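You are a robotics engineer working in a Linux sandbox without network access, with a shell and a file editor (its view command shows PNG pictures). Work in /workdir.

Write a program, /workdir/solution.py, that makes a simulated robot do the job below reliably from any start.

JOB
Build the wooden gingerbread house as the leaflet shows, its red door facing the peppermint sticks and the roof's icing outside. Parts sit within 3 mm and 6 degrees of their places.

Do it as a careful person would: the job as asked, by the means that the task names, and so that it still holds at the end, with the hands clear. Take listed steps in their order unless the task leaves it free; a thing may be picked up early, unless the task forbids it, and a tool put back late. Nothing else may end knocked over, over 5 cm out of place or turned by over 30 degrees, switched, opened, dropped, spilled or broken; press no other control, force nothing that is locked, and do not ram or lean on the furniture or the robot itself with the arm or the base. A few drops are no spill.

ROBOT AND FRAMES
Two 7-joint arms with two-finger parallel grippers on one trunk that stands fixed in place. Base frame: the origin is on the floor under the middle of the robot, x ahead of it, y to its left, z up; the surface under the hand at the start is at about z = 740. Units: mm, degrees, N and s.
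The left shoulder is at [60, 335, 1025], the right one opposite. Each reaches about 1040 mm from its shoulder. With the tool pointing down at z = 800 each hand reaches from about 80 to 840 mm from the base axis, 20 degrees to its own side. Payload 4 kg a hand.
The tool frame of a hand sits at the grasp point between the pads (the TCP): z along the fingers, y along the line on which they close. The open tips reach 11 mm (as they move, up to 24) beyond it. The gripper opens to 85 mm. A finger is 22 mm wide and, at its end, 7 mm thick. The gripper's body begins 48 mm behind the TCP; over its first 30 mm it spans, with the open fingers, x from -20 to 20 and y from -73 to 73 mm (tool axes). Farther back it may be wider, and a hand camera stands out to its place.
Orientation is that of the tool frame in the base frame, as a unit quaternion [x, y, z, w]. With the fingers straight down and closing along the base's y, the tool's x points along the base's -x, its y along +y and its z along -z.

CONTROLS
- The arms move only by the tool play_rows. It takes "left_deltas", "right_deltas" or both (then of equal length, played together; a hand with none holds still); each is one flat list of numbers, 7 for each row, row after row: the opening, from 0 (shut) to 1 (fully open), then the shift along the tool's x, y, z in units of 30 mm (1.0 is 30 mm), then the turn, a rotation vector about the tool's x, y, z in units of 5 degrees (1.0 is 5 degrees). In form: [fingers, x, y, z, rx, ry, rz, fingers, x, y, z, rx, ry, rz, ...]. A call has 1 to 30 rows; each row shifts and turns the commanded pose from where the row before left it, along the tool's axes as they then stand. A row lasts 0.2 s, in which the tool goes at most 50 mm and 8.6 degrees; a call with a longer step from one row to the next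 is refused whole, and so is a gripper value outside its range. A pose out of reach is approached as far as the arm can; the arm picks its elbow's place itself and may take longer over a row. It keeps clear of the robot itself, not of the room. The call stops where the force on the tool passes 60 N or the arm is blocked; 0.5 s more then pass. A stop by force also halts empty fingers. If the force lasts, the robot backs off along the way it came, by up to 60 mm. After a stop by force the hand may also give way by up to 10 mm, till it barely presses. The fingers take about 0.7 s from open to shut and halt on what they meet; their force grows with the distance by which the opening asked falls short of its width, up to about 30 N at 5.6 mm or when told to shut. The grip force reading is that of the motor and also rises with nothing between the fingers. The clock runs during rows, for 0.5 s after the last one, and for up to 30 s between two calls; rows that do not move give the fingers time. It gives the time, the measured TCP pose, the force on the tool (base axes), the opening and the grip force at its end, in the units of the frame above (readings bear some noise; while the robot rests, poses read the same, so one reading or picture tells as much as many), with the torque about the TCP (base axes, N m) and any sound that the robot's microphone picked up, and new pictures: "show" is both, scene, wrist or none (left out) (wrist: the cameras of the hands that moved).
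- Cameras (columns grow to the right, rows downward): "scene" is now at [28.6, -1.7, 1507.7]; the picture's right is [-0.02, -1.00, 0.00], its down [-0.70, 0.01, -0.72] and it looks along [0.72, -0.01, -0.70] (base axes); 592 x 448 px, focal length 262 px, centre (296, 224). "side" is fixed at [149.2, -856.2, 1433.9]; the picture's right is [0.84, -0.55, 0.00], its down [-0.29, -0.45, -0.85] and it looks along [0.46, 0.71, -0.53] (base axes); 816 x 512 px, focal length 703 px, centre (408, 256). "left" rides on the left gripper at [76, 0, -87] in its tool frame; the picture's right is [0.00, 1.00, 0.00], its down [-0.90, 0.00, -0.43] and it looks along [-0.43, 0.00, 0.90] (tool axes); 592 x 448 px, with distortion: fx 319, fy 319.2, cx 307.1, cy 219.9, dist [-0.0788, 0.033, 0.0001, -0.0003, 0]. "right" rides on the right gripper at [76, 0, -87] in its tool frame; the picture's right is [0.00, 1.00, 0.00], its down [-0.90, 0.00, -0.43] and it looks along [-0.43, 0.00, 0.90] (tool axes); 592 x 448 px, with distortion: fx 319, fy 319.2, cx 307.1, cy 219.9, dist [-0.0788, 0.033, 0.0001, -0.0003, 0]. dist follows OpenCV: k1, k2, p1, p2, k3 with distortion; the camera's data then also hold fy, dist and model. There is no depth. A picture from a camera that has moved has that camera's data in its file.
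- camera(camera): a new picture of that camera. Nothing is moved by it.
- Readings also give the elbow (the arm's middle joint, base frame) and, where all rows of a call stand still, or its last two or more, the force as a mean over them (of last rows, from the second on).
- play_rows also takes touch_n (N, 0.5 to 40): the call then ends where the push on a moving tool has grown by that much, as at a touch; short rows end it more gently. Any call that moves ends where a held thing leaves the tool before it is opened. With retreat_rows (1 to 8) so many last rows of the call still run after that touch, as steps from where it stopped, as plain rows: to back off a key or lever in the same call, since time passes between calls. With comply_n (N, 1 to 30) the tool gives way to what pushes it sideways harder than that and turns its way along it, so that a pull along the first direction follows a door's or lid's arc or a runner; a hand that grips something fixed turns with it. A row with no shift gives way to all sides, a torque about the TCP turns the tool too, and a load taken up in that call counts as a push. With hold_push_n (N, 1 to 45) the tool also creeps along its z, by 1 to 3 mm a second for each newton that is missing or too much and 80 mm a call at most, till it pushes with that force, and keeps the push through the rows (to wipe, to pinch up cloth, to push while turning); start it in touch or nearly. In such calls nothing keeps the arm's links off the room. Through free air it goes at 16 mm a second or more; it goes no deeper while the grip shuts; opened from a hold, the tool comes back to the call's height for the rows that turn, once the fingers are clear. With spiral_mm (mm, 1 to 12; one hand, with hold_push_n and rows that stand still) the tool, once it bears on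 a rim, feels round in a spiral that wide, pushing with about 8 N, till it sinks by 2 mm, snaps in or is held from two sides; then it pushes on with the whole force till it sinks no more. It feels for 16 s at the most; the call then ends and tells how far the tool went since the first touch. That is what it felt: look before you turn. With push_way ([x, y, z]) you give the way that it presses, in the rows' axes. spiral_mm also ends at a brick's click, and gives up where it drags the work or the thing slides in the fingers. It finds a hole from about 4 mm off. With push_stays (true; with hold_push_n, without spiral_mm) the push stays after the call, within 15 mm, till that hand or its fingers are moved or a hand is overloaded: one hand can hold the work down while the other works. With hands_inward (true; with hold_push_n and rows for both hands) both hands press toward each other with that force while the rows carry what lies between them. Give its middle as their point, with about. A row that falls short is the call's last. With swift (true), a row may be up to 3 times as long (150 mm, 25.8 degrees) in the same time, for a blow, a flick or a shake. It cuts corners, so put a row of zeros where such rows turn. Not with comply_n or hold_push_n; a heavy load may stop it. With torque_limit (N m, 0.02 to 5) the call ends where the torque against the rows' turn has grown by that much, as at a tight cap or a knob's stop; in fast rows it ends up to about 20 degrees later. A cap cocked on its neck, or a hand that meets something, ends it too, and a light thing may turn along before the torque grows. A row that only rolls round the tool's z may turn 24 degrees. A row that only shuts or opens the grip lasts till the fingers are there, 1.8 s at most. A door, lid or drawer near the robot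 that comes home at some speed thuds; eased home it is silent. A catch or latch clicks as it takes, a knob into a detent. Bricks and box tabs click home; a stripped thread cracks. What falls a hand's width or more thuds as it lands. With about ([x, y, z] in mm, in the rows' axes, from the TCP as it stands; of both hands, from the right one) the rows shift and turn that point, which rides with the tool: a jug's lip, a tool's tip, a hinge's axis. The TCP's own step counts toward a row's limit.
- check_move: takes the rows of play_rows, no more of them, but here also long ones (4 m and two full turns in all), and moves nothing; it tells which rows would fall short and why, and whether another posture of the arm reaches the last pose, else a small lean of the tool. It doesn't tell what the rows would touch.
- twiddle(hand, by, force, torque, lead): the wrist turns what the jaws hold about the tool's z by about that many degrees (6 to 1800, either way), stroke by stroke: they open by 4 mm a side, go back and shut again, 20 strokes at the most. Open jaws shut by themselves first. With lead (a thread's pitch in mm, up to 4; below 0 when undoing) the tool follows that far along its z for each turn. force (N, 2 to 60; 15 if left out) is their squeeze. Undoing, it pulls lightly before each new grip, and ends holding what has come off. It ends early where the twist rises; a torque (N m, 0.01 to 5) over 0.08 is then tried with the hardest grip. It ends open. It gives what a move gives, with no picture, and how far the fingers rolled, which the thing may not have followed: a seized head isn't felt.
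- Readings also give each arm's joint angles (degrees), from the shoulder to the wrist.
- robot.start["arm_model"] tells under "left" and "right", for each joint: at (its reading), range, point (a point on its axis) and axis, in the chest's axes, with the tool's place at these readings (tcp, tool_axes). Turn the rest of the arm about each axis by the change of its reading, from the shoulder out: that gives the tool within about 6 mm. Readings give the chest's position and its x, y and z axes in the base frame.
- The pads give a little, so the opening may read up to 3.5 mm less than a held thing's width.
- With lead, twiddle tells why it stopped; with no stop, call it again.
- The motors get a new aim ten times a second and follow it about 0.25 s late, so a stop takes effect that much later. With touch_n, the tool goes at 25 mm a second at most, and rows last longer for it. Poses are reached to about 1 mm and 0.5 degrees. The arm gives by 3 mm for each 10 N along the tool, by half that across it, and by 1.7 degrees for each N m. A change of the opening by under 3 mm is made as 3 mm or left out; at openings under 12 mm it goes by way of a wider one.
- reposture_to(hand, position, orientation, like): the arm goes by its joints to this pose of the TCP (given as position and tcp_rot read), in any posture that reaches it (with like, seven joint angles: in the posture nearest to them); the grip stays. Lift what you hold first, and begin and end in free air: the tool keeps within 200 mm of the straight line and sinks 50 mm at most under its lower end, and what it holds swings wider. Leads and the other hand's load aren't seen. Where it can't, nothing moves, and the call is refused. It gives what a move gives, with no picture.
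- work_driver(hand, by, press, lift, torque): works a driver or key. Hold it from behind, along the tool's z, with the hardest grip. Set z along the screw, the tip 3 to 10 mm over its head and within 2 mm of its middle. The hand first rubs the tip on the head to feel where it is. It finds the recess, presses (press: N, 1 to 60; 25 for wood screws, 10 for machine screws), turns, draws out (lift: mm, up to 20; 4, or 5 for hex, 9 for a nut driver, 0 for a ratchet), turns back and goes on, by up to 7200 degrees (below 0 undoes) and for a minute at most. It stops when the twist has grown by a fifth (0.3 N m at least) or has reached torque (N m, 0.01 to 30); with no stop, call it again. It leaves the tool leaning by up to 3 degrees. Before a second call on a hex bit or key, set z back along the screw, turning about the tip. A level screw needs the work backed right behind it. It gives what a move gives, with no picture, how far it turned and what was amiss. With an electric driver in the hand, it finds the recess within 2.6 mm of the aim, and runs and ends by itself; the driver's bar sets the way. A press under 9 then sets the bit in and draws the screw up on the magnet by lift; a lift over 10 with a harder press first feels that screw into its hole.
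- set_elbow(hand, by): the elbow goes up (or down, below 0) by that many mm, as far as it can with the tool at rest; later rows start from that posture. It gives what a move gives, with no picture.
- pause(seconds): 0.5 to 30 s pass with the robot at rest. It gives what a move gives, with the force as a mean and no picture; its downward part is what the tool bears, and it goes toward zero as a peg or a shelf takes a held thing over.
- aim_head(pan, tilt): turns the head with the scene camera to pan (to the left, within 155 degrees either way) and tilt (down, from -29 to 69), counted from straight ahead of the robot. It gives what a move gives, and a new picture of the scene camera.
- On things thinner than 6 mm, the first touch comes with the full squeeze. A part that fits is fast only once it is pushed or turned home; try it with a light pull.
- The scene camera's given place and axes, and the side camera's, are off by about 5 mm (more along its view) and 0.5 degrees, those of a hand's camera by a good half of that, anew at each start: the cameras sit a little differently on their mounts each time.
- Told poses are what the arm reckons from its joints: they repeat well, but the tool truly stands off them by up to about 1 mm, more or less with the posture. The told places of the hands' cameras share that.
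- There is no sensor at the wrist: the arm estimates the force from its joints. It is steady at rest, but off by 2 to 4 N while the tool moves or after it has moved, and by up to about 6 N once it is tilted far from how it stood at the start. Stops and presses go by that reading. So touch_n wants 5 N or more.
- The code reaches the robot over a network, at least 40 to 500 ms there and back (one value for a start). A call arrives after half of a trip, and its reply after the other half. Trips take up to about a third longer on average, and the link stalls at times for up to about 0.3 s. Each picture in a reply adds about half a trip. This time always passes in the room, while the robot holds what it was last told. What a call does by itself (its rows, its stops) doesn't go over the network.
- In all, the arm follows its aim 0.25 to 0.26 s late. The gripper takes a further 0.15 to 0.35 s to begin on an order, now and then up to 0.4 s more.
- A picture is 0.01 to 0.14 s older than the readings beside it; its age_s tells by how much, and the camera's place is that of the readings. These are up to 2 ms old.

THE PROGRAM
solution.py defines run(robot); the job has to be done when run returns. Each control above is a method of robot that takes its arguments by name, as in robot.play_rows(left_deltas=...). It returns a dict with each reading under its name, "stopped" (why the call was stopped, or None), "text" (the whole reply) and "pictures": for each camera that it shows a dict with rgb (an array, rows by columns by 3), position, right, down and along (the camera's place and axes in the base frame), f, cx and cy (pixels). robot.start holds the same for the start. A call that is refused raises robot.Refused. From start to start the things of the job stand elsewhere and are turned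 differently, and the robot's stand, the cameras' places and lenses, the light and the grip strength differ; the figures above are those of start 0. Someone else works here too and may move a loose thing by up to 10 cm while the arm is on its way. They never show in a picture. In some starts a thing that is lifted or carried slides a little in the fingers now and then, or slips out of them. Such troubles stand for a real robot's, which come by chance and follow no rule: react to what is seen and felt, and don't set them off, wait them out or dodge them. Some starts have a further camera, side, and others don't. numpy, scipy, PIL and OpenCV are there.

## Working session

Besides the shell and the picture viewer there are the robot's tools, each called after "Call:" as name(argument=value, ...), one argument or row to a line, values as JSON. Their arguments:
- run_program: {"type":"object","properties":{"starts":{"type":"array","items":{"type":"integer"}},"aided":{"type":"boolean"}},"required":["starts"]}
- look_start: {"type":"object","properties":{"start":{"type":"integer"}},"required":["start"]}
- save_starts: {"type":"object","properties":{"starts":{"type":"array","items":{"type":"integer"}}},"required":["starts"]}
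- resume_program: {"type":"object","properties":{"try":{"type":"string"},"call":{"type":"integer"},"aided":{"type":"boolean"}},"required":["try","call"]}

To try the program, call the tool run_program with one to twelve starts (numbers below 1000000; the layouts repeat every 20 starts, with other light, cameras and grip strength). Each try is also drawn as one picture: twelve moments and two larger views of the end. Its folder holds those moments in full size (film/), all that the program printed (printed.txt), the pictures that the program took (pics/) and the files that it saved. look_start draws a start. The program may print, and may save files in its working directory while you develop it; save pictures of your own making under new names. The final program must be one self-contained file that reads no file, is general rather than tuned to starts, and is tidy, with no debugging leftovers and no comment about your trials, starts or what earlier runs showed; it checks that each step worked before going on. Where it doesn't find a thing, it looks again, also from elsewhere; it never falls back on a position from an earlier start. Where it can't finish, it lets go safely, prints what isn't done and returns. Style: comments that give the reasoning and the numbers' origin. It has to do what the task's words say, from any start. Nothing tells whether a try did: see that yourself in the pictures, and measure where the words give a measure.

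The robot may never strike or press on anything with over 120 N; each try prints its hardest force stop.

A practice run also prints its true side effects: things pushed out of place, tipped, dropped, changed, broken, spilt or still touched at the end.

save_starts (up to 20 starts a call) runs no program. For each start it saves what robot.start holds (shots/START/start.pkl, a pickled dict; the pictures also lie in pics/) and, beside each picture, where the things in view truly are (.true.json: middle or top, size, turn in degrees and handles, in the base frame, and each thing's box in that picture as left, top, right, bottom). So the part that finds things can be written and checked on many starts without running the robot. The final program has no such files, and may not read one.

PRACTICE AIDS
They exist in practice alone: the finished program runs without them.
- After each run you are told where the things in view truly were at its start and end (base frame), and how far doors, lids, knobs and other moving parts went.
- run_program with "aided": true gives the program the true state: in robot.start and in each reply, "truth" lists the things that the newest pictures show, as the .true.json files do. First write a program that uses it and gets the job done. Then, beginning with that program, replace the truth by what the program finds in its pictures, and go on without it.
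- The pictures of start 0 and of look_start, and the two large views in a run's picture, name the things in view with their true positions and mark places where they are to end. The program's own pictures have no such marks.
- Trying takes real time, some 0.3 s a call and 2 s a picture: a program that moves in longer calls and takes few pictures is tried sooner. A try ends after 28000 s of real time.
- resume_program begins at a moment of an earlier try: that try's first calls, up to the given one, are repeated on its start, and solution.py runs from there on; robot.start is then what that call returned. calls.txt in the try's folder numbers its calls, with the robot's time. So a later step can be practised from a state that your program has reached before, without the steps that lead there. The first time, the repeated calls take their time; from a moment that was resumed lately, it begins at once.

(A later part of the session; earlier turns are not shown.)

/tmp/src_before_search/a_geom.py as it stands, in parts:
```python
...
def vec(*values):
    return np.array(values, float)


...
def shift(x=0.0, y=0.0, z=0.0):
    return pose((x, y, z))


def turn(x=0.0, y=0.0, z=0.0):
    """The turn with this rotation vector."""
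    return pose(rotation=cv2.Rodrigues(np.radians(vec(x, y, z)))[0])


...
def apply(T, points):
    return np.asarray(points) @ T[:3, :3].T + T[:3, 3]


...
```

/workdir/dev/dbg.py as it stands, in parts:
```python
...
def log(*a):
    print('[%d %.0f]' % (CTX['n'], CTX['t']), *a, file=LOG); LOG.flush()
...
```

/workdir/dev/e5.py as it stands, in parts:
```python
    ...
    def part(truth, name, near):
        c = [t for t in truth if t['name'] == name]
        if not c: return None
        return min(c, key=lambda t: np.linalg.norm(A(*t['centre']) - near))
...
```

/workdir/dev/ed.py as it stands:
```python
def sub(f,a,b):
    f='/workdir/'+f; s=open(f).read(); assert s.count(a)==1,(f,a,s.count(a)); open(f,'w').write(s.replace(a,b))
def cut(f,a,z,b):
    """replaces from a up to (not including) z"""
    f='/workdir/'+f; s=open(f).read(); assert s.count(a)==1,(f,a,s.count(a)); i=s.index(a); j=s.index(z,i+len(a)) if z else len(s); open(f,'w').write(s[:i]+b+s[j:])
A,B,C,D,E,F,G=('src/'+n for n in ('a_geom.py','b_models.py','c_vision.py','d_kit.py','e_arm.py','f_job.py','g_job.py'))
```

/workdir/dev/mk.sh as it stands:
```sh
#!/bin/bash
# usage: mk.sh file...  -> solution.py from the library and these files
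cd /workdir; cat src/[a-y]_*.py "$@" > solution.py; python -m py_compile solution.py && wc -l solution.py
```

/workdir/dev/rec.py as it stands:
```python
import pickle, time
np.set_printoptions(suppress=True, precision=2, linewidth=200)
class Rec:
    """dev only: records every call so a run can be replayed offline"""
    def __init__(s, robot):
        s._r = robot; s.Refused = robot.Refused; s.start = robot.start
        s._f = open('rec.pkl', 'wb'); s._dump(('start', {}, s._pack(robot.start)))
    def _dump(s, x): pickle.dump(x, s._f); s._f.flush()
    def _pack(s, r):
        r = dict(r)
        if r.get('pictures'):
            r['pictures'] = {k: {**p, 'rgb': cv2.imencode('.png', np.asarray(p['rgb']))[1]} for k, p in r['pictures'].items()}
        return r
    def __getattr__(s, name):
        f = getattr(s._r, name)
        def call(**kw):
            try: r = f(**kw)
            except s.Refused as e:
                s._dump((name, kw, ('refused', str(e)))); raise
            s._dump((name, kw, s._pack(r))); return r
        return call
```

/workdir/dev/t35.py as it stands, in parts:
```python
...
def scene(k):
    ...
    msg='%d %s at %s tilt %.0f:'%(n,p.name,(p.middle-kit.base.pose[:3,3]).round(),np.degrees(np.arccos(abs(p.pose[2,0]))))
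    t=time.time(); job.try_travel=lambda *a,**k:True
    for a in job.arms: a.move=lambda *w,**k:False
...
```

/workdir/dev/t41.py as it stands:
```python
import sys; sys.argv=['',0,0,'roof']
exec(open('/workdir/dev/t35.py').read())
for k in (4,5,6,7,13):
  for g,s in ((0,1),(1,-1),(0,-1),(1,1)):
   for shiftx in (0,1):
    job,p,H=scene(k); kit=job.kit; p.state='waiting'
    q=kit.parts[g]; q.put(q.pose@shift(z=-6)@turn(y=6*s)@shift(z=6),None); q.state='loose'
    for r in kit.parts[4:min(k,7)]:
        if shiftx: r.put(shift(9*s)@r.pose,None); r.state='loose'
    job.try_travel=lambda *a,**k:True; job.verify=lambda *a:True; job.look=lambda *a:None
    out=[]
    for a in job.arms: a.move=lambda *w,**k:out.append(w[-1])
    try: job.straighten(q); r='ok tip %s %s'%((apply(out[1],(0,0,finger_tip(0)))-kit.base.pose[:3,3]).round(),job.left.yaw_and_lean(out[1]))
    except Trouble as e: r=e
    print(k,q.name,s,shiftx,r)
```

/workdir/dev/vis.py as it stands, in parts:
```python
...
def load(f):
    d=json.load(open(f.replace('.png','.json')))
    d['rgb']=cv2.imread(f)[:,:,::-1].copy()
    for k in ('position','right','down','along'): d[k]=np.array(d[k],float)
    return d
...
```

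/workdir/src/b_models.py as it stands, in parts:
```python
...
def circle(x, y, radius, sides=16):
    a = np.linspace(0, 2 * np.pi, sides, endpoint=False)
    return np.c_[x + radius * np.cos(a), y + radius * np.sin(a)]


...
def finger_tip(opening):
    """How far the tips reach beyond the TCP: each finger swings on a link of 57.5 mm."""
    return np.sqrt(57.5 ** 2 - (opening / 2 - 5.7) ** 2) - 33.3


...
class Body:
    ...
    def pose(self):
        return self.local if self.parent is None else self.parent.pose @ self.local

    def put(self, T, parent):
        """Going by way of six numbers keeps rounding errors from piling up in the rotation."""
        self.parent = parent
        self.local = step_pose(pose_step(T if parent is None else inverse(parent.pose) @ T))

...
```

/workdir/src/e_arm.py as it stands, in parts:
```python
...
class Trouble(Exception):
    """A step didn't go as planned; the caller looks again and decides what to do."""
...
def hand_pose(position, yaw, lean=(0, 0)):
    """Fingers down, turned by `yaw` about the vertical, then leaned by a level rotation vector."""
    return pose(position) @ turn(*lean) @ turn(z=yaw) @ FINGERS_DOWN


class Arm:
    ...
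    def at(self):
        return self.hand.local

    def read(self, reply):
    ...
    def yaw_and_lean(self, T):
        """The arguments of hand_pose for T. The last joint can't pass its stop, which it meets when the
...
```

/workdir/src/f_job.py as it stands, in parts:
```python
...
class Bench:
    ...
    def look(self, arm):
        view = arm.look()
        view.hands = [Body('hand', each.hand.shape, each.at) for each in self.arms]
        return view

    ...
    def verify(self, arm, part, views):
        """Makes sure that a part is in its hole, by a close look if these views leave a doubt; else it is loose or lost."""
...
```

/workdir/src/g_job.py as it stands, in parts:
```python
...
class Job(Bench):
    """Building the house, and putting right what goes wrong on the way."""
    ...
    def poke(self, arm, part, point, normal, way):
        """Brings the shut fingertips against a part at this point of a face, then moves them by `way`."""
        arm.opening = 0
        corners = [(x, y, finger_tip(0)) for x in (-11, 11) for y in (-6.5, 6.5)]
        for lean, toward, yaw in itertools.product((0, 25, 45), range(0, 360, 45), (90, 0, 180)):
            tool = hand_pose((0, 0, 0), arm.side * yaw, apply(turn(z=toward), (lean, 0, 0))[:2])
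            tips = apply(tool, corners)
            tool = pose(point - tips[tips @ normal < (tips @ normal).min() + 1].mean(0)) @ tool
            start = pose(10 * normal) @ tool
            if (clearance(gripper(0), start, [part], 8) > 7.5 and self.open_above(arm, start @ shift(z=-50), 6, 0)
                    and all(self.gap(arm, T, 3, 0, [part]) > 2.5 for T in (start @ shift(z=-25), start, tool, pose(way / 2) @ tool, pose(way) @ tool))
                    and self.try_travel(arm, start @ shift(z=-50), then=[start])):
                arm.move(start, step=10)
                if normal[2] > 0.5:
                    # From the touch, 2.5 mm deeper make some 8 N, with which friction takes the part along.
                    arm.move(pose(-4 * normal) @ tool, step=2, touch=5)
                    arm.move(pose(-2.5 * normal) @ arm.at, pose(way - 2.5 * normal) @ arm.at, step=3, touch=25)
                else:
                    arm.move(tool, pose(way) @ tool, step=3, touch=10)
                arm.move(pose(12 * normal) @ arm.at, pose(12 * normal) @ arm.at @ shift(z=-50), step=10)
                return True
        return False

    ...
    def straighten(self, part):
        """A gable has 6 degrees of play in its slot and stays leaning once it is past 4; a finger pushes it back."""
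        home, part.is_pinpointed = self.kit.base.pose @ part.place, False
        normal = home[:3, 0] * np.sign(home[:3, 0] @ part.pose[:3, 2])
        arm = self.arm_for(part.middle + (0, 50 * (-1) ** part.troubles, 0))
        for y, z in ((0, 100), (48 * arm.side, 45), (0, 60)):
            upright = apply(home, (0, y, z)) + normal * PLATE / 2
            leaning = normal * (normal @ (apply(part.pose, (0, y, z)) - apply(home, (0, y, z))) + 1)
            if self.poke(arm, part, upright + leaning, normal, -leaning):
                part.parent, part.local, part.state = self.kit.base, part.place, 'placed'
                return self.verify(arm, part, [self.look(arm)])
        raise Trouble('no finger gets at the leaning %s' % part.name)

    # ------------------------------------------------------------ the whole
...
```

```bash
cd /workdir && sed -i 's/job.try_travel=lambda \*a,\*\*k:True; job.verify/job.park=lambda *a:None; job.try_travel=lambda *a,**k:True; job.verify/' dev/t41.py && time python dev/t41.py; cat dev/lib.py dev/both.sh; tail -30 runs/019/*/printed.txt 2>/dev/null | head -80; ls runs/019*
```

```text
4 window gable 1 0 ok tip [ 89.   0. 100.] (np.float64(0.0), array([ 0., -0.]))
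4 window gable 1 1 ok tip [ 89.   0. 100.] (np.float64(0.0), array([ 0., -0.]))
4 door gable -1 0 ok tip [-29.   0. 100.] (np.float64(0.0), array([ 0., -0.]))
4 door gable -1 1 ok tip [-29.   0. 100.] (np.float64(0.0), array([ 0., -0.]))
4 window gable -1 0 ok tip [ 61.   0. 100.] (np.float64(0.0), array([ 0., -0.]))
4 window gable -1 1 ok tip [ 61.   0. 100.] (np.float64(0.0), array([ 0., -0.]))
4 door gable 1 0 ok tip [ -1.   0. 100.] (np.float64(0.0), array([ 0., -0.]))
4 door gable 1 1 ok tip [ -1.   0. 100.] (np.float64(0.0), array([ 0., -0.]))
5 window gable 1 0 ok tip [88. 48. 40.] (np.float64(0.0), array([ 0., 25.]))
5 window gable 1 1 ok tip [88. 48. 40.] (np.float64(0.0), array([ 0., 25.]))
5 door gable -1 0 ok tip [-28.  47.  42.] (np.float64(0.0), array([-17.68, -17.68]))
5 door gable -1 1 ok tip [-28.  47.  42.] (np.float64(0.0), array([-17.68, -17.68]))
5 window gable -1 0 no finger gets at the leaning window gable
5 window gable -1 1 no finger gets at the leaning window gable
5 door gable 1 0 no finger gets at the leaning door gable
5 door gable 1 1 no finger gets at the leaning door gable
6 window gable 1 0 no finger gets at the leaning window gable
6 window gable 1 1 no finger gets at the leaning window gable
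6 door gable -1 0 ok tip [-26.  -0.  52.] (np.float64(0.0), array([ -0., -45.]))
6 door gable -1 1 ok tip [-26.  -0.  52.] (np.float64(0.0), array([ -0., -45.]))
6 window gable -1 0 no finger gets at the leaning window gable
6 window gable -1 1 no finger gets at the leaning window gable
6 door gable 1 0 no finger gets at the leaning door gable
6 door gable 1 1 no finger gets at the leaning door gable
7 window gable 1 0 no finger gets at the leaning window gable
7 window gable 1 1 no finger gets at the leaning window gable
7 door gable -1 0 ok tip [-26.  -0.  52.] (np.float64(0.0), array([ -0., -45.]))
7 door gable -1 1 ok tip [-26.  -0.  52.] (np.float64(0.0), array([ -0., -45.]))
7 window gable -1 0 no finger gets at the leaning window gable
7 window gable -1 1 no finger gets at the leaning window gable
7 door gable 1 0 no finger gets at the leaning door gable
7 door gable 1 1 no finger gets at the leaning door gable
13 window gable 1 0 no finger gets at the leaning window gable
13 window gable 1 1 no finger gets at the leaning window gable
13 door gable -1 0 ok tip [-26.  -0.  52.] (np.float64(0.0), array([ -0., -45.]))
13 door gable -1 1 ok tip [-26.  -0.  52.] (np.float64(0.0), array([ -0., -45.]))
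13 window gable -1 0 no finger gets at the leaning window gable
13 window gable -1 1 no finger gets at the leaning window gable
13 door gable 1 0 no finger gets at the leaning door gable
13 door gable 1 1 no finger gets at the leaning door gable
import glob,pickle,json,time
for f in sorted(glob.glob('/workdir/src/[a-y]_*.py')): exec(compile(open(f).read(),f,'exec'),globals())
np.set_printoptions(suppress=True, precision=2, linewidth=200)
def loadpic(f):
    d=json.load(open(f.replace('.png','.json'))); d['rgb']=cv2.imread(f)[:,:,::-1].copy(); return d
def draw(view, edges=(), sc=2, gamma=0.8, crop=None):
    im=(255*(np.clip(view.raw[:,:,::-1],0,255)/255.)**gamma).astype(np.uint8)
    im=cv2.resize(im,None,fx=sc,fy=sc,interpolation=cv2.INTER_CUBIC)
    for e in edges:
        if e.view is not view: continue
        for p,f,m in zip(e.pixels,e.found,e.merit):
            ok=((m>0)&(abs(f)<1)).any()
            cv2.circle(im,tuple(np.round(((p+.5)*sc-.5)*16).astype(int)),16,(0,255,0) if ok else (255,0,255),-1,cv2.LINE_AA,4)
    if crop: im=im[crop[1]*sc:crop[3]*sc,crop[0]*sc:crop[2]*sc]
    return im
def render(view, scene):
    u,v=np.meshgrid(np.arange(view.size[0]),np.arange(view.size[1]))
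    d,o,p,c=cast(view,np.c_[u.ravel(),v.ravel()].astype(float),scene)
    return c.reshape(*u.shape,3)[:,:,::-1].astype(np.uint8), o.reshape(u.shape)
def mont(ims,cols,out):
    h=max(i.shape[0] for i in ims); w=max(i.shape[1] for i in ims)
    ims=[cv2.copyMakeBorder(i,0,h-i.shape[0],0,w-i.shape[1],0) for i in ims]
    while len(ims)%cols: ims.append(np.zeros_like(ims[0]))
    cv2.imwrite(out,np.vstack([np.hstack(ims[r:r+cols]) for r in range(0,len(ims),cols)]))
def label(im,t):
    im=np.ascontiguousarray(im); cv2.putText(im,str(t),(4,14),0,0.5,(0,255,255),1); return im
def rectify(view,T,ur,vr,res=8,grid=10,gamma=0.7):
    """plane x=0 of T, y to the right (flipped if seen from -x), z up"""
    us=np.arange(ur[0],ur[1],1/res);vs=np.arange(vr[1],vr[0],-1/res)
    U,V=np.meshgrid(us,vs)
    q=view.project(apply(T,np.stack([0*U,U,V],-1))).astype(np.float32)
    im=cv2.remap(view.raw[:,:,::-1],q,None,cv2.INTER_CUBIC)
    im=(255*(np.clip(im,0,255)/255.)**gamma).astype(np.uint8)
    if grid:
        ov=im.copy()
        for a in np.arange(np.ceil(ur[0]/grid)*grid,ur[1],grid):
            x=int(round((a-ur[0])*res)); cv2.line(ov,(x,0),(x,im.shape[0]),(255,255,0),1)
            for o in (im,ov): cv2.putText(o,str(int(a)),(x+2,12),0,0.4,(0,255,255),1)
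        for a in np.arange(np.ceil(vr[0]/grid)*grid,vr[1],grid):
            y=int(round((vr[1]-a)*res)); cv2.line(ov,(0,y),(im.shape[1],y),(255,255,0),1)
            for o in (im,ov): cv2.putText(o,str(int(a)),(2,y-2),0,0.4,(0,255,255),1)
        im=cv2.addWeighted(im,0.75,ov,0.25,0)
    return im
def records(run):
    out=[]
    with open(f'/workdir/runs/{run}/rec.pkl','rb') as f:
        while True:
            try: n,kw,r=pickle.load(f)
            except EOFError: break
            if isinstance(r,dict) and r.get('pictures'):
                for p in r['pictures'].values(): p['rgb']=cv2.imdecode(p['rgb'],-1)
            out.append((n,kw,r))
    return out
def pictures(run):
    """list of dict(cam,pic,tool{left,right},width{},truth)"""
    out=[];last=None
    for i,(n,kw,r) in enumerate(records(run)):
        if not isinstance(r,dict): continue
        if 'left_position' in r: last=r
        if n!='start':
            for cam,p in (r.get('pictures') or {}).items():
                out.append(dict(call=i,cam=cam,pic=p,truth=r.get('truth'),tool={a:pose(last[a+'_position'],Rotation.from_quat(last[a+'_tcp_rot']).as_matrix()) for a in ('left','right')},width={a:last[a+'_grip_width'] for a in ('left','right')}))
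    return out
#!/bin/bash
export OMP_NUM_THREADS=1 OPENBLAS_NUM_THREADS=1; f=$1; shift
python $f 0 "$@" > /tmp/o1 2>&1 & python $f 1 "$@"; wait; cat /tmp/o1
runs/019_start33:
calls.txt
film
film.png
locs2.pkl
log.txt
pics
printed.txt
rec.pkl
solution.py

runs/019_start34:
calls.txt
film
film.png
locs2.pkl
log.txt
pics
printed.txt
rec.pkl
solution.py

runs/019_start35:
calls.txt
film
film.png
locs2.pkl
log.txt
pics
printed.txt
rec.pkl
solution.py

runs/019_start36:
calls.txt
film
film.png
locs2.pkl
log.txt
pics
printed.txt
rec.pkl
solution.py
real	0m18.563s
user	0m22.549s
sys	0m0.391s
```

```bash
cd /workdir && cat > /tmp/e.py <<'EOF'
exec(open('/workdir/dev/ed.py').read())
sub(G,"""        for y, z in ((0, 100), (48 * arm.side, 45), (0, 60)):
""","""        # Under the roof only the lower half and the tip of a hook can be got at.
        for y, z in ((0, 100), (48 * arm.side, 45), (70 * arm.side, 58), (75 * arm.side, 62), (0, 60)):
""")
EOF
python /tmp/e.py; sed -i 's/for g,s in ((0,1),(1,-1),(0,-1),(1,1)):/for g,s in ((0,1),(1,-1)):/; s/for shiftx in (0,1):/for shiftx,tr in ((0,0),(1,0),(0,1),(1,1)):/; s/q=kit.parts\[g\];/q=kit.parts[g]; q.troubles=tr;/; s/print(k,q.name,s,shiftx,r)/print(k,q.name,s,shiftx,tr,r)/' dev/t41.py; python dev/t41.py | sed 's/np.float64//; s/array//'
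```

```text
4 window gable 1 0 0 ok tip [ 89.   0. 100.] ((0.0), ([ 0., -0.]))
4 window gable 1 1 0 ok tip [ 89.   0. 100.] ((0.0), ([ 0., -0.]))
4 window gable 1 0 1 ok tip [ 89.   0. 100.] ((0.0), ([ 0., -0.]))
4 window gable 1 1 1 ok tip [ 89.   0. 100.] ((0.0), ([ 0., -0.]))
4 door gable -1 0 0 ok tip [-29.   0. 100.] ((0.0), ([ 0., -0.]))
4 door gable -1 1 0 ok tip [-29.   0. 100.] ((0.0), ([ 0., -0.]))
4 door gable -1 0 1 ok tip [-29.   0. 100.] ((0.0), ([ 0., -0.]))
4 door gable -1 1 1 ok tip [-29.   0. 100.] ((0.0), ([ 0., -0.]))
5 window gable 1 0 0 ok tip [88. 48. 40.] ((0.0), ([ 0., 25.]))
5 window gable 1 1 0 ok tip [88. 48. 40.] ((0.0), ([ 0., 25.]))
5 window gable 1 0 1 ok tip [ 85. -86.  63.] ((270.0), ([-17.68,  17.68]))
5 window gable 1 1 1 ok tip [ 85. -86.  63.] ((270.0), ([-17.68,  17.68]))
5 door gable -1 0 0 ok tip [-28.  47.  42.] ((0.0), ([-17.68, -17.68]))
5 door gable -1 1 0 ok tip [-28.  47.  42.] ((0.0), ([-17.68, -17.68]))
5 door gable -1 0 1 ok tip [-25. -86.  63.] ((270.0), ([-17.68, -17.68]))
5 door gable -1 1 1 ok tip [-25. -86.  63.] ((270.0), ([-17.68, -17.68]))
6 window gable 1 0 0 ok tip [85. 86. 63.] ((90.0), ([17.68, 17.68]))
6 window gable 1 1 0 ok tip [85. 86. 63.] ((90.0), ([17.68, 17.68]))
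6 window gable 1 0 1 ok tip [ 85. -86.  63.] ((270.0), ([-17.68,  17.68]))
6 window gable 1 1 1 ok tip [ 85. -86.  63.] ((270.0), ([-17.68,  17.68]))
6 door gable -1 0 0 ok tip [-25.  86.  63.] ((90.0), ([ 17.68, -17.68]))
6 door gable -1 1 0 ok tip [-25.  86.  63.] ((90.0), ([ 17.68, -17.68]))
6 door gable -1 0 1 ok tip [-25. -86.  63.] ((270.0), ([-17.68, -17.68]))
6 door gable -1 1 1 ok tip [-25. -86.  63.] ((270.0), ([-17.68, -17.68]))
7 window gable 1 0 0 ok tip [85. 86. 63.] ((90.0), ([17.68, 17.68]))
7 window gable 1 1 0 ok tip [85. 86. 63.] ((90.0), ([17.68, 17.68]))
7 window gable 1 0 1 ok tip [ 85. -86.  63.] ((270.0), ([-17.68,  17.68]))
7 window gable 1 1 1 ok tip [ 85. -86.  63.] ((270.0), ([-17.68,  17.68]))
7 door gable -1 0 0 ok tip [-25.  86.  63.] ((90.0), ([ 17.68, -17.68]))
7 door gable -1 1 0 ok tip [-25.  86.  63.] ((90.0), ([ 17.68, -17.68]))
7 door gable -1 0 1 ok tip [-25. -86.  63.] ((270.0), ([-17.68, -17.68]))
7 door gable -1 1 1 ok tip [-25. -86.  63.] ((270.0), ([-17.68, -17.68]))
13 window gable 1 0 0 ok tip [85. 86. 63.] ((90.0), ([17.68, 17.68]))
13 window gable 1 1 0 ok tip [85. 86. 63.] ((90.0), ([17.68, 17.68]))
13 window gable 1 0 1 ok tip [ 85. -86.  63.] ((270.0), ([-17.68,  17.68]))
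13 window gable 1 1 1 ok tip [ 85. -86.  63.] ((270.0), ([-17.68,  17.68]))
13 door gable -1 0 0 ok tip [-26.  -0.  52.] ((0.0), ([ -0., -45.]))
13 door gable -1 1 0 ok tip [-26.  -0.  52.] ((0.0), ([ -0., -45.]))
13 door gable -1 0 1 ok tip [-26.  -0.  52.] ((0.0), ([ -0., -45.]))
13 door gable -1 1 1 ok tip [-26.  -0.  52.] ((0.0), ([ -0., -45.]))
```

```bash
cd /workdir && cat > /tmp/e.py <<'EOF'
exec(open('/workdir/dev/ed.py').read())
sub(G,"(70 * arm.side, 58), (75 * arm.side, 62), (0, 60)):","(0, 60), (67 * arm.side, 60), (72 * arm.side, 64)):")
sub(G,"Under the roof only the lower half and the tip of a hook can be got at.","Under the roof only its lower half and its hooks can be got at.")
EOF
python /tmp/e.py; python dev/t41.py | sed 's/np.float64//; s/array//' | grep -v '^4'; (time python dev/t26.py /tmp/h1.pkl) 2>&1 | tail -20
```

```text
5 window gable 1 0 0 ok tip [88. 48. 40.] ((0.0), ([ 0., 25.]))
5 window gable 1 1 0 ok tip [88. 48. 40.] ((0.0), ([ 0., 25.]))
5 window gable 1 0 1 no finger gets at the leaning window gable
5 window gable 1 1 1 no finger gets at the leaning window gable
5 door gable -1 0 0 ok tip [-28.  47.  42.] ((0.0), ([-17.68, -17.68]))
5 door gable -1 1 0 ok tip [-28.  47.  42.] ((0.0), ([-17.68, -17.68]))
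5 door gable -1 0 1 ok tip [-26.  -0.  52.] ((0.0), ([ -0., -45.]))
5 door gable -1 1 1 ok tip [-26.  -0.  52.] ((0.0), ([ -0., -45.]))
6 window gable 1 0 0 no finger gets at the leaning window gable
6 window gable 1 1 0 no finger gets at the leaning window gable
6 window gable 1 0 1 no finger gets at the leaning window gable
6 window gable 1 1 1 no finger gets at the leaning window gable
6 door gable -1 0 0 ok tip [-26.  -0.  52.] ((0.0), ([ -0., -45.]))
6 door gable -1 1 0 ok tip [-26.  -0.  52.] ((0.0), ([ -0., -45.]))
6 door gable -1 0 1 ok tip [-26.  -0.  52.] ((0.0), ([ -0., -45.]))
6 door gable -1 1 1 ok tip [-26.  -0.  52.] ((0.0), ([ -0., -45.]))
7 window gable 1 0 0 no finger gets at the leaning window gable
7 window gable 1 1 0 no finger gets at the leaning window gable
7 window gable 1 0 1 no finger gets at the leaning window gable
7 window gable 1 1 1 no finger gets at the leaning window gable
7 door gable -1 0 0 ok tip [-26.  -0.  52.] ((0.0), ([ -0., -45.]))
7 door gable -1 1 0 ok tip [-26.  -0.  52.] ((0.0), ([ -0., -45.]))
7 door gable -1 0 1 ok tip [-26.  -0.  52.] ((0.0), ([ -0., -45.]))
7 door gable -1 1 1 ok tip [-26.  -0.  52.] ((0.0), ([ -0., -45.]))
13 window gable 1 0 0 no finger gets at the leaning window gable
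13 window gable 1 1 0 no finger gets at the leaning window gable
13 window gable 1 0 1 no finger gets at the leaning window gable
13 window gable 1 1 1 no finger gets at the leaning window gable
13 door gable -1 0 0 ok tip [-26.  -0.  52.] ((0.0), ([ -0., -45.]))
13 door gable -1 1 0 ok tip [-26.  -0.  52.] ((0.0), ([ -0., -45.]))
13 door gable -1 0 1 ok tip [-26.  -0.  52.] ((0.0), ([ -0., -45.]))
13 door gable -1 1 1 ok tip [-26.  -0.  52.] ((0.0), ([ -0., -45.]))
small {'ok': 40} cpu 0.1
axis {'ok': 40} cpu 0.4
medium {'ok': 40} cpu 0.3
large {'ok': 38, 'none': 2} cpu 1.1

real	0m58.553s
user	1m13.014s
sys	0m2.328s
```

```bash
cd /workdir && cat > /tmp/e.py <<'EOF'
exec(open('/workdir/dev/ed.py').read())
sub(G,"(0, 60), (67 * arm.side, 60), (72 * arm.side, 64)):","(0, 60), (70 * arm.side, 56), (75 * arm.side, 62)):")
EOF
python /tmp/e.py; python dev/t41.py | sed 's/np.float64//; s/array//' | grep -v '^4' | grep window
```

```text
5 window gable 1 0 0 ok tip [88. 48. 40.] ((0.0), ([ 0., 25.]))
5 window gable 1 1 0 ok tip [88. 48. 40.] ((0.0), ([ 0., 25.]))
5 window gable 1 0 1 ok tip [ 85. -86.  63.] ((270.0), ([-17.68,  17.68]))
5 window gable 1 1 1 ok tip [ 85. -86.  63.] ((270.0), ([-17.68,  17.68]))
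6 window gable 1 0 0 ok tip [85. 86. 63.] ((90.0), ([17.68, 17.68]))
6 window gable 1 1 0 ok tip [85. 86. 63.] ((90.0), ([17.68, 17.68]))
6 window gable 1 0 1 ok tip [ 85. -86.  63.] ((270.0), ([-17.68,  17.68]))
6 window gable 1 1 1 ok tip [ 85. -86.  63.] ((270.0), ([-17.68,  17.68]))
7 window gable 1 0 0 ok tip [85. 86. 63.] ((90.0), ([17.68, 17.68]))
7 window gable 1 1 0 ok tip [85. 86. 63.] ((90.0), ([17.68, 17.68]))
7 window gable 1 0 1 ok tip [ 85. -86.  63.] ((270.0), ([-17.68,  17.68]))
7 window gable 1 1 1 ok tip [ 85. -86.  63.] ((270.0), ([-17.68,  17.68]))
13 window gable 1 0 0 ok tip [85. 86. 63.] ((90.0), ([17.68, 17.68]))
13 window gable 1 1 0 ok tip [85. 86. 63.] ((90.0), ([17.68, 17.68]))
13 window gable 1 0 1 ok tip [ 85. -86.  63.] ((270.0), ([-17.68,  17.68]))
13 window gable 1 1 1 ok tip [ 85. -86.  63.] ((270.0), ([-17.68,  17.68]))
```

```bash
cd /workdir && sed -i "s/t=time.time(); job.try_travel=lambda \*a,\*\*k:True/t=time.time(); job.try_travel=lambda *a,**k:True; job.park=lambda *a:None/" dev/t35.py && time timeout 560 dev/both.sh dev/t35.py 60 gable,wall,roof,chimney,stick,tree,gumdrop | cut -c1-170
```

```text
1 chimney at [ 48. -88.  16.] tilt 90: OK 1s
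3 red gumdrop at [ -65. -208.    9.] tilt 34: OK 4s
5 left tree at [-46. 138.   3.] tilt 2: OK 1s
7 green gumdrop at [ -89. -139.   -9.] tilt 12: OK 3s
9 left roof panel at [  14. -121.    6.] tilt 23: drag[90.  0.] OK 8s
11 door gable at [ 59. 104.  35.] tilt 51: OK 2s
13 yellow gumdrop at [-51. -14.  11.] tilt 79: OK 3s
15 green gumdrop at [-118. -145.   -9.] tilt 12: OK 5s
17 right tree at [-93. 147.  -9.] tilt 31: OK 1s
19 right stick at [-39. -74.   6.] tilt 11: OK 4s
21 right roof panel at [-64. -74.  34.] tilt 41: OK 5s
23 window gable at [ 73. -10.   3.] tilt 0: OK 0s
25 left stick at [ -57. -265.    4.] tilt 11: OK 5s
27 window gable at [149. 109. -11.] tilt 16: OK 0s
29 green gumdrop at [ -90. -158.   -9.] tilt 11: OK 2s
31 left stick at [ -11. -198.    4.] tilt 34: OK 5s
33 yellow gumdrop at [-59. -72.  11.] tilt 11: OK 3s
35 door gable at [ 69. 159.   4.] tilt 1: OK 0s
37 right wall at [-28.  75.  39.] tilt 81: OK 2s
39 green gumdrop at [ -76. -184.    9.] tilt 12: OK 4s
41 left tree at [-34. 147.   2.] tilt 2: OK 1s
43 left stick at [ -60. -197.    4.] tilt 33: OK 4s
45 yellow gumdrop at [-81. -49.  11.] tilt 12: OK 6s
47 door gable at [-66. -26.   5.] tilt 0: OK 1s
49 window gable at [98. 40.  3.] tilt 1: OK 0s
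51 left roof panel at [ 95. -93.  30.] tilt 56: OK 4s
53 right tree at [-10. -60.  79.] tilt 40: OK 1s
55 green gumdrop at [-91. -45.  11.] tilt 11: OK 6s
57 window gable at [144. 174.  -3.] tilt 25: drag[ 0. 60.] OK 2s
59 red gumdrop at [-2. 84. 11.] tilt 79: drag[52. 30.] OK 12s
0 red gumdrop at [ -55. -160.   -9.] tilt 12: OK 2s
2 red gumdrop at [-108. -262.    9.] tilt 12: OK 3s
4 right tree at [ 20. 107.   3.] tilt 0: drag[78. 45.] OK 4s
6 chimney at [ -78. -150.   -5.] tilt 1: OK 2s
8 right tree at [ -82. -113.    3.] tilt 0: OK 1s
10 right tree at [-101.  194.    1.] tilt 0: OK 1s
12 right stick at [-30. -78.   6.] tilt 38: OK 4s
14 right wall at [-53.   3.  29.] tilt 41: OK 2s
16 left stick at [  0. -89.   6.] tilt 10: OK 4s
18 yellow gumdrop at [-54. -95.  11.] tilt 12: OK 3s
20 yellow gumdrop at [-39. -83.  11.] tilt 34: OK 2s
22 right tree at [-133.  157.  -17.] tilt 0: OK 1s
24 left roof panel at [  28. -123.    6.] tilt 0: OK 2s
26 yellow gumdrop at [-46. -74.  11.] tilt 11: drag[-52. -30.] OK 12s
28 left tree at [-37.  85.   3.] tilt 0: OK 1s
30 door gable at [-21. 120.   5.] tilt 0: OK 0s
32 yellow gumdrop at [-83. -49.  11.] tilt 12: OK 5s
34 window gable at [146.  46. -10.] tilt 16: OK 0s
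36 left roof panel at [  65. -130.   39.] tilt 36: OK 5s
38 left wall at [ 16. 194.   1.] tilt 0: OK 2s
40 left stick at [-72.  -2.   6.] tilt 11: OK 5s
42 door gable at [ 52. 157.   4.] tilt 1: OK 0s
44 left tree at [-52. 220.   1.] tilt 0: OK 1s
46 left stick at [ -46. -139.  -14.] tilt 79: OK 3s
48 door gable at [ 25. 151.   4.] tilt 1: OK 0s
50 right tree at [  -7. -102.    3.] tilt 0: OK 1s
52 green gumdrop at [ -86. -148.   -9.] tilt 11: OK 5s
54 right roof panel at [112. -79.   7.] tilt 39: OK 1s
56 left roof panel at [ 160. -177.   -8.] tilt 27: drag[  0. -30.] drag[ 0. 30.] drag[  0. -30.] drag[  0. -90.] drag[ 0. 60.] drag[ 0. 60.] STUCK 53s
58 left stick at [-120.  -47.  -14.] tilt 11: OK 6s
real	2m18.823s
user	3m58.035s
sys	0m0.730s
```

```bash
cd /workdir && cat > /tmp/e.py <<'EOF'
exec(open('/workdir/dev/ed.py').read())
sub(G,"(0, 60), (70 * arm.side, 56), (75 * arm.side, 62)):","(0, 60), (72 * arm.side, 59), (73 * arm.side, 61), (74 * arm.side, 63)):")
EOF
python /tmp/e.py; python dev/t41.py | sed 's/np.float64//; s/array//' | grep -v '^4' | grep window
```

```text
5 window gable 1 0 0 ok tip [88. 48. 40.] ((0.0), ([ 0., 25.]))
5 window gable 1 1 0 ok tip [88. 48. 40.] ((0.0), ([ 0., 25.]))
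5 window gable 1 0 1 no finger gets at the leaning window gable
5 window gable 1 1 1 ok tip [ 85. -85.  64.] ((270.0), ([-17.68,  17.68]))
6 window gable 1 0 0 no finger gets at the leaning window gable
6 window gable 1 1 0 ok tip [85. 85. 64.] ((90.0), ([17.68, 17.68]))
6 window gable 1 0 1 no finger gets at the leaning window gable
6 window gable 1 1 1 ok tip [ 85. -85.  64.] ((270.0), ([-17.68,  17.68]))
7 window gable 1 0 0 no finger gets at the leaning window gable
7 window gable 1 1 0 ok tip [85. 85. 64.] ((90.0), ([17.68, 17.68]))
7 window gable 1 0 1 no finger gets at the leaning window gable
7 window gable 1 1 1 ok tip [ 85. -85.  64.] ((270.0), ([-17.68,  17.68]))
13 window gable 1 0 0 no finger gets at the leaning window gable
13 window gable 1 1 0 ok tip [85. 85. 64.] ((90.0), ([17.68, 17.68]))
13 window gable 1 0 1 no finger gets at the leaning window gable
13 window gable 1 1 1 ok tip [ 85. -85.  64.] ((270.0), ([-17.68,  17.68]))
```

```bash
cd /workdir && cat > /tmp/e.py <<'EOF'
exec(open('/workdir/dev/ed.py').read())
sub(G,"(0, 60), (72 * arm.side, 59), (73 * arm.side, 61), (74 * arm.side, 63)):","(0, 60), (50 * arm.side, 28)):")
sub(G,"Under the roof only its lower half and its hooks can be got at.","Under the roof only its lower half can be got at.")
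sub(G,"itertools.product((0, 25, 45), range(0, 360, 45), (90, 0, 180))","itertools.product((0, 25, 45, 60), range(0, 360, 45), (90, 0, 180))")
EOF
python /tmp/e.py; python dev/t41.py | sed 's/np.float64//; s/array//' | grep -v '^4' | grep window
```

```text
5 window gable 1 0 0 ok tip [ 89.   0. 100.] ((7.105427357601002e-15), ([-60.,  -0.]))
5 window gable 1 1 0 ok tip [ 89.   0. 100.] ((7.105427357601002e-15), ([-60.,  -0.]))
5 window gable 1 0 1 no finger gets at the leaning window gable
5 window gable 1 1 1 no finger gets at the leaning window gable
6 window gable 1 0 0 no finger gets at the leaning window gable
6 window gable 1 1 0 no finger gets at the leaning window gable
6 window gable 1 0 1 no finger gets at the leaning window gable
6 window gable 1 1 1 no finger gets at the leaning window gable
7 window gable 1 0 0 no finger gets at the leaning window gable
7 window gable 1 1 0 no finger gets at the leaning window gable
7 window gable 1 0 1 no finger gets at the leaning window gable
7 window gable 1 1 1 no finger gets at the leaning window gable
13 window gable 1 0 0 no finger gets at the leaning window gable
13 window gable 1 1 0 no finger gets at the leaning window gable
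13 window gable 1 0 1 no finger gets at the leaning window gable
13 window gable 1 1 1 no finger gets at the leaning window gable
```

```bash
cd /workdir && cat > dev/t42.py <<'EOF'
import sys; half_=int(sys.argv[1]); sys.argv=['',0,0,'roof']
exec(open('/workdir/dev/t35.py').read())
k=(6,13)[half_]
job,p,H=scene(k); kit=job.kit; p.state='waiting'
q=kit.parts[0]; q.put(q.pose@shift(z=-6)@turn(y=6)@shift(z=6),None); q.state='loose'
job.park=lambda *a:None; job.try_travel=lambda *a,**k:True
out=[]
for a in job.arms: a.move=lambda *w,**k:out.append(w[-1])
home=kit.base.pose@q.place; normal=vec(1,0,0)
for y,z in [(y,z) for y in (0,25,40,52) for z in (15,25,35,45,55)]+[(62,55),(66,58),(70,62),(74,65)]:
    out.clear()
    upright=apply(home,(0,y,z))+normal*3; leaning=normal*(normal@(apply(q.pose,(0,y,z))-apply(home,(0,y,z)))+1)
    if job.poke(job.left,q,upright+leaning,normal,-leaning): print(k,y,z,(apply(out[1],(0,0,finger_tip(0)))-kit.base.pose[:3,3]).round(),np.r_[job.left.yaw_and_lean(out[1])].round())
    else: print(k,y,z,'-')
EOF
dev/both.sh dev/t42.py
```

```text
13 0 15 -
13 0 25 -
13 0 35 -
13 0 45 -
13 0 55 -
13 25 15 -
13 25 25 -
13 25 35 -
13 25 45 -
13 25 55 -
13 40 15 -
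13 40 25 -
13 40 35 -
13 40 45 -
13 40 55 -
13 52 15 -
13 52 25 -
13 52 35 -
13 52 45 -
13 52 55 -
13 62 55 -
13 66 58 -
13 70 62 -
13 74 65 [89. 74. 65.] [  0. -60.  -0.]
6 0 15 -
6 0 25 -
6 0 35 -
6 0 45 -
6 0 55 -
6 25 15 -
6 25 25 -
6 25 35 -
6 25 45 -
6 25 55 -
6 40 15 -
6 40 25 -
6 40 35 -
6 40 45 -
6 40 55 -
6 52 15 -
6 52 25 -
6 52 35 -
6 52 45 -
6 52 55 -
6 62 55 -
6 66 58 -
6 70 62 -
6 74 65 [89. 74. 65.] [  0. -60.  -0.]
```

```bash
cd /workdir && cat > /tmp/e.py <<'EOF'
exec(open('/workdir/dev/ed.py').read())
sub(G,"""        for lean, toward, yaw in itertools.product((0, 25, 45, 60), range(0, 360, 45), (90, 0, 180)):
            tool = hand_pose((0, 0, 0), arm.side * yaw, apply(turn(z=toward), (lean, 0, 0))[:2])
""","""        for lean, yaw in itertools.product([(0, 0), *circle(0, 0, 25, 8), *circle(0, 0, 45, 12), *circle(0, 0, 60, 12)], (90, 0, 180)):
            tool = hand_pose((0, 0, 0), arm.side * yaw, lean)
""")
EOF
python /tmp/e.py; dev/both.sh dev/t42.py | grep -v -- '-$'
```

```text
13 0 15 [89. -6. 15.] [  0. -52.  30.]
13 74 65 [89. 80. 65.] [  0. -39. -22.]
6 0 15 [89. -6. 15.] [  0. -52.  30.]
6 74 65 [89. 80. 65.] [  0. -39. -22.]
```

```bash
cd /workdir && cat > /tmp/e.py <<'EOF'
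exec(open('/workdir/dev/ed.py').read())
sub(G,"(0, 60), (50 * arm.side, 28)):","(0, 60), (74 * arm.side, 65), (0, 15)):")
sub(G,"Under the roof only its lower half can be got at.","Under the roof only its lower half and its hooks can be got at.")
sub(G,"""                return self.verify(arm, part, [self.look(arm)])
        raise Trouble('no finger gets at the leaning %s' % part.name)
""","""                if self.verify(arm, part, [self.look(arm)]):
                    return
                break
        raise Trouble('the %s still leans' % part.name)
""")
EOF
python /tmp/e.py; python dev/t41.py | sed 's/np.float64//; s/array//' | grep -v '^4' | grep -c ok
cat >> dev/dbg.py <<'EOF'
_clear = Job.step_clear
def _clear2(s, arm):
    at = arm.at; _clear(s, arm)
    if arm.at is not at: log('SIDESTEP', arm.name, arm.at[:3, 3] - at[:3, 3], arm.load and arm.load.name)
Job.step_clear = _clear2
EOF
dev/mk.sh dev/rec.py dev/dbg.py
```

```text
32
2101 solution.py
```

Call:
run_program(
  starts=[37,38,55,56],
  aided=true,
)

```text
start 37: the program ran to its end; ended at 630 s after 420 calls; force stops 0; side effects: none; picture: runs/020_start37/film.png
truly, at the start (base frame, mm): door gable middle [462.0, 250.0, 825.0], turned -90.0 degrees; window gable middle [514.0, 250.0, 825.0], turned -90.0 degrees; side wall panel middle [414.0, 250.0, 799.0], turned -90.0 degrees; side wall panel middle [364.0, 250.0, 799.0], turned -90.0 degrees; roof panel middle [517.0, -250.0, 801.0], turned -90.0 degrees; roof panel middle [467.0, -250.0, 801.0], turned -90.0 degrees; chimney middle [404.0, -250.0, 792.0], turned -90.0 degrees; fir tree middle [309.0, 290.0, 802.0], turned -90.0 degrees; fir tree middle [309.0, 210.0, 802.0], turned -90.0 degrees; peppermint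 stick middle [364.0, -195.0, 790.0], turned -90.0 degrees; peppermint stick middle [364.0, -305.0, 790.0], turned -90.0 degrees; red gumdrop middle [309.0, -305.0, 777.0], turned -90.0 degrees; yellow gumdrop middle [309.0, -195.0, 777.0], turned -90.0 degrees; green gumdrop middle [309.0, -250.0, 777.0], turned -90.0 degrees; slotted block middle [409.0, -250.0, 763.0], turned -90.0 degrees; snow base middle [399.0, 0.0, 764.0], turned -90.0 degrees
truly, at the end (base frame, mm): door gable middle [382.0, 0.0, 827.0], turned -90.0 degrees; window gable middle [474.0, 0.0, 827.0], turned -90.0 degrees; side wall panel middle [429.0, -50.0, 801.0], turned 180.0 degrees; side wall panel middle [429.0, 50.0, 801.0], turned 180.0 degrees; roof panel middle [429.0, 33.0, 865.0], turned 180.0 degrees; roof panel middle [429.0, -33.0, 865.0], turned 0.0 degrees; chimney middle [429.0, 0.0, 902.0], turned -90.0 degrees; fir tree middle [377.0, -98.0, 804.0], turned -90.0 degrees; fir tree middle [377.0, 98.0, 804.0], turned -90.0 degrees; peppermint stick middle [352.0, 32.0, 792.0], turned -1.0 degrees; peppermint stick middle [352.0, -31.0, 792.0], turned 0.0 degrees; red gumdrop middle [323.0, 80.0, 779.0], turned -30.0 degrees; yellow gumdrop middle [319.0, 0.0, 779.0], turned 0.0 degrees; green gumdrop middle [323.0, -80.0, 779.0], turned 15.0 degrees; slotted block middle [409.0, 250.0, 763.0], turned -90.0 degrees; slotted block middle [409.0, -250.0, 763.0], turned -90.0 degrees
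The house is built.
time 630 calls 420

start 38: the program ran to its end; ended at 741 s after 415 calls; force stops 0; side effects: none; picture: runs/020_start38/film.png
truly, at the start (base frame, mm): door gable middle [512.0, 200.0, 825.0], turned -90.0 degrees; window gable middle [564.0, 200.0, 825.0], turned -90.0 degrees; side wall panel middle [464.0, 200.0, 799.0], turned -90.0 degrees; side wall panel middle [414.0, 200.0, 799.0], turned -90.0 degrees; roof panel middle [567.0, -300.0, 801.0], turned -90.0 degrees; roof panel middle [517.0, -300.0, 801.0], turned -90.0 degrees; chimney middle [454.0, -300.0, 792.0], turned -90.0 degrees; fir tree middle [359.0, 240.0, 802.0], turned -90.0 degrees; fir tree middle [359.0, 160.0, 802.0], turned -90.0 degrees; peppermint stick middle [414.0, -245.0, 790.0], turned -90.0 degrees; peppermint stick middle [414.0, -355.0, 790.0], turned -90.0 degrees; red gumdrop middle [359.0, -355.0, 777.0], turned -90.0 degrees; yellow gumdrop middle [359.0, -245.0, 777.0], turned -90.0 degrees; green gumdrop middle [359.0, -300.0, 777.0], turned -90.0 degrees; slotted block middle [459.0, 200.0, 763.0], turned -90.0 degrees; slotted block middle [459.0, -300.0, 763.0], turned -90.0 degrees
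truly, at the end (base frame, mm): door gable middle [432.0, -50.0, 827.0], turned -90.0 degrees; window gable middle [524.0, -50.0, 827.0], turned -90.0 degrees; side wall panel middle [479.0, -100.0, 801.0], turned 180.0 degrees; side wall panel middle [479.0, 0.0, 801.0], turned 180.0 degrees; roof panel middle [480.0, -17.0, 865.0], turned 180.0 degrees; roof panel middle [479.0, -83.0, 865.0], turned 0.0 degrees; chimney middle [480.0, -50.0, 902.0], turned -90.0 degrees; fir tree middle [427.0, -148.0, 804.0], turned -90.0 degrees; fir tree middle [427.0, 48.0, 804.0], turned -90.0 degrees; peppermint stick middle [402.0, -17.0, 792.0], turned 0.0 degrees; peppermint stick middle [402.0, -82.0, 792.0], turned 0.0 degrees; red gumdrop middle [373.0, 31.0, 779.0], turned -30.0 degrees; yellow gumdrop middle [369.0, -50.0, 779.0], turned 0.0 degrees; green gumdrop middle [373.0, -130.0, 779.0], turned 15.0 degrees; slotted block middle [459.0, 200.0, 763.0], turned -90.0 degrees; slotted block middle [459.0, -300.0, 763.0], turned -90.0 degrees
The house is built.
time 740 calls 415

start 55: the program ran to its end; ended at 659 s after 418 calls; force stops 0; side effects: none; picture: runs/020_start55/film.png
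truly, at the start (base frame, mm): door gable middle [562.0, 350.0, 825.0], turned -90.0 degrees; window gable middle [614.0, 350.0, 825.0], turned -90.0 degrees; side wall panel middle [514.0, 350.0, 799.0], turned -90.0 degrees; side wall panel middle [464.0, 350.0, 799.0], turned -90.0 degrees; roof panel middle [617.0, -150.0, 801.0], turned -90.0 degrees; roof panel middle [567.0, -150.0, 801.0], turned -90.0 degrees; chimney middle [504.0, -150.0, 792.0], turned -90.0 degrees; fir tree middle [409.0, 390.0, 802.0], turned -90.0 degrees; fir tree middle [409.0, 310.0, 802.0], turned -90.0 degrees; peppermint stick middle [464.0, -95.0, 790.0], turned -90.0 degrees; peppermint stick middle [464.0, -205.0, 790.0], turned -90.0 degrees; red gumdrop middle [409.0, -205.0, 777.0], turned -90.0 degrees; yellow gumdrop middle [409.0, -95.0, 777.0], turned -90.0 degrees; green gumdrop middle [409.0, -150.0, 777.0], turned -90.0 degrees; slotted block middle [509.0, 350.0, 763.0], turned -90.0 degrees; slotted block middle [509.0, -150.0, 763.0], turned -90.0 degrees
truly, at the end (base frame, mm): door gable middle [483.0, 100.0, 827.0], turned -90.0 degrees; window gable middle [574.0, 100.0, 827.0], turned -90.0 degrees; side wall panel middle [529.0, 50.0, 801.0], turned -180.0 degrees; side wall panel middle [529.0, 150.0, 801.0], turned 180.0 degrees; roof panel middle [530.0, 133.0, 865.0], turned -180.0 degrees; roof panel middle [529.0, 67.0, 865.0], turned 0.0 degrees; chimney middle [530.0, 100.0, 902.0], turned -90.0 degrees; fir tree middle [477.0, 2.0, 804.0], turned -90.0 degrees; fir tree middle [477.0, 198.0, 804.0], turned -90.0 degrees; peppermint stick middle [452.0, 132.0, 792.0], turned -5.0 degrees; peppermint stick middle [452.0, 68.0, 792.0],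 turned 0.0 degrees; red gumdrop middle [423.0, 180.0, 779.0], turned -30.0 degrees; yellow gumdrop middle [419.0, 100.0, 779.0], turned 0.0 degrees; green gumdrop middle [423.0, 20.0, 779.0], turned 15.0 degrees; slotted block middle [509.0, -150.0, 763.0], turned -90.0 degrees; slotted block middle [509.0, 350.0, 763.0], turned -90.0 degrees
The house is built.
time 659 calls 418

start 56: the program ran to its end; ended at 579 s after 414 calls; force stops 0; side effects: none; picture: runs/020_start56/film.png
truly, at the start (base frame, mm): door gable middle [512.0, 200.0, 825.0], turned -90.0 degrees; window gable middle [564.0, 200.0, 825.0], turned -90.0 degrees; side wall panel middle [464.0, 200.0, 799.0], turned -90.0 degrees; side wall panel middle [414.0, 200.0, 799.0], turned -90.0 degrees; roof panel middle [567.0, -300.0, 801.0], turned -90.0 degrees; roof panel middle [517.0, -300.0, 801.0], turned -90.0 degrees; chimney middle [454.0, -300.0, 792.0], turned -90.0 degrees; fir tree middle [359.0, 240.0, 802.0], turned -90.0 degrees; fir tree middle [359.0, 160.0, 802.0], turned -90.0 degrees; peppermint stick middle [414.0, -245.0, 790.0], turned -90.0 degrees; peppermint stick middle [414.0, -355.0, 790.0], turned -90.0 degrees; red gumdrop middle [359.0, -355.0, 777.0], turned -90.0 degrees; yellow gumdrop middle [359.0, -245.0, 777.0], turned -90.0 degrees; green gumdrop middle [359.0, -300.0, 777.0], turned -90.0 degrees; slotted block middle [459.0, -300.0, 763.0], turned -90.0 degrees; slotted block middle [459.0, 200.0, 763.0], turned -90.0 degrees
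truly, at the end (base frame, mm): door gable middle [432.0, -50.0, 827.0], turned -90.0 degrees; window gable middle [524.0, -50.0, 827.0], turned -90.0 degrees; side wall panel middle [479.0, -100.0, 801.0], turned 180.0 degrees; side wall panel middle [479.0, 0.0, 801.0], turned 180.0 degrees; roof panel middle [479.0, -17.0, 865.0], turned 180.0 degrees; roof panel middle [479.0, -83.0, 865.0], turned 0.0 degrees; chimney middle [479.0, -50.0, 902.0], turned -90.0 degrees; fir tree middle [427.0, -148.0, 804.0], turned -90.0 degrees; fir tree middle [427.0, 48.0, 804.0], turned -90.0 degrees; peppermint stick middle [402.0, -18.0, 792.0], turned 0.0 degrees; peppermint stick middle [402.0, -82.0, 792.0], turned 0.0 degrees; red gumdrop middle [373.0, 30.0, 779.0], turned -30.0 degrees; yellow gumdrop middle [369.0, -49.0, 779.0], turned 0.0 degrees; green gumdrop middle [373.0, -130.0, 779.0], turned 15.0 degrees; slotted block middle [459.0, -300.0, 763.0], turned -90.0 degrees; slotted block middle [459.0, 200.0, 763.0], turned -90.0 degrees
The house is built.
time 579 calls 414
```

```bash
cd /workdir; grep -h -E 'SIDESTEP|TROUBLE|ELBOW|STOPPED|SOUND|CHECK|cpu' runs/020_*/log.txt | cut -c1-170 | head -40
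```

```text
[201 324] CHECK right hand would fall short: row 2, 3 (row 2: joint 4 at its end (1 is at the shoulder); short by 21.0 mm and 10.0 degrees; no clear posture reaches the l
[412 646] CHECK right hand would fall short: row 3, 4, 5, 6 (row 3: joint 4 at its end (1 is at the shoulder); short by 17.0 mm and 16.0 degrees; no clear posture reaches
[4 8] CHECK right hand would fall short: row 5, 6 (row 5: joint 6, 7 at its end (1 is at the shoulder); short by 11.0 mm and 23.0 degrees; another posture of the arm reac
```

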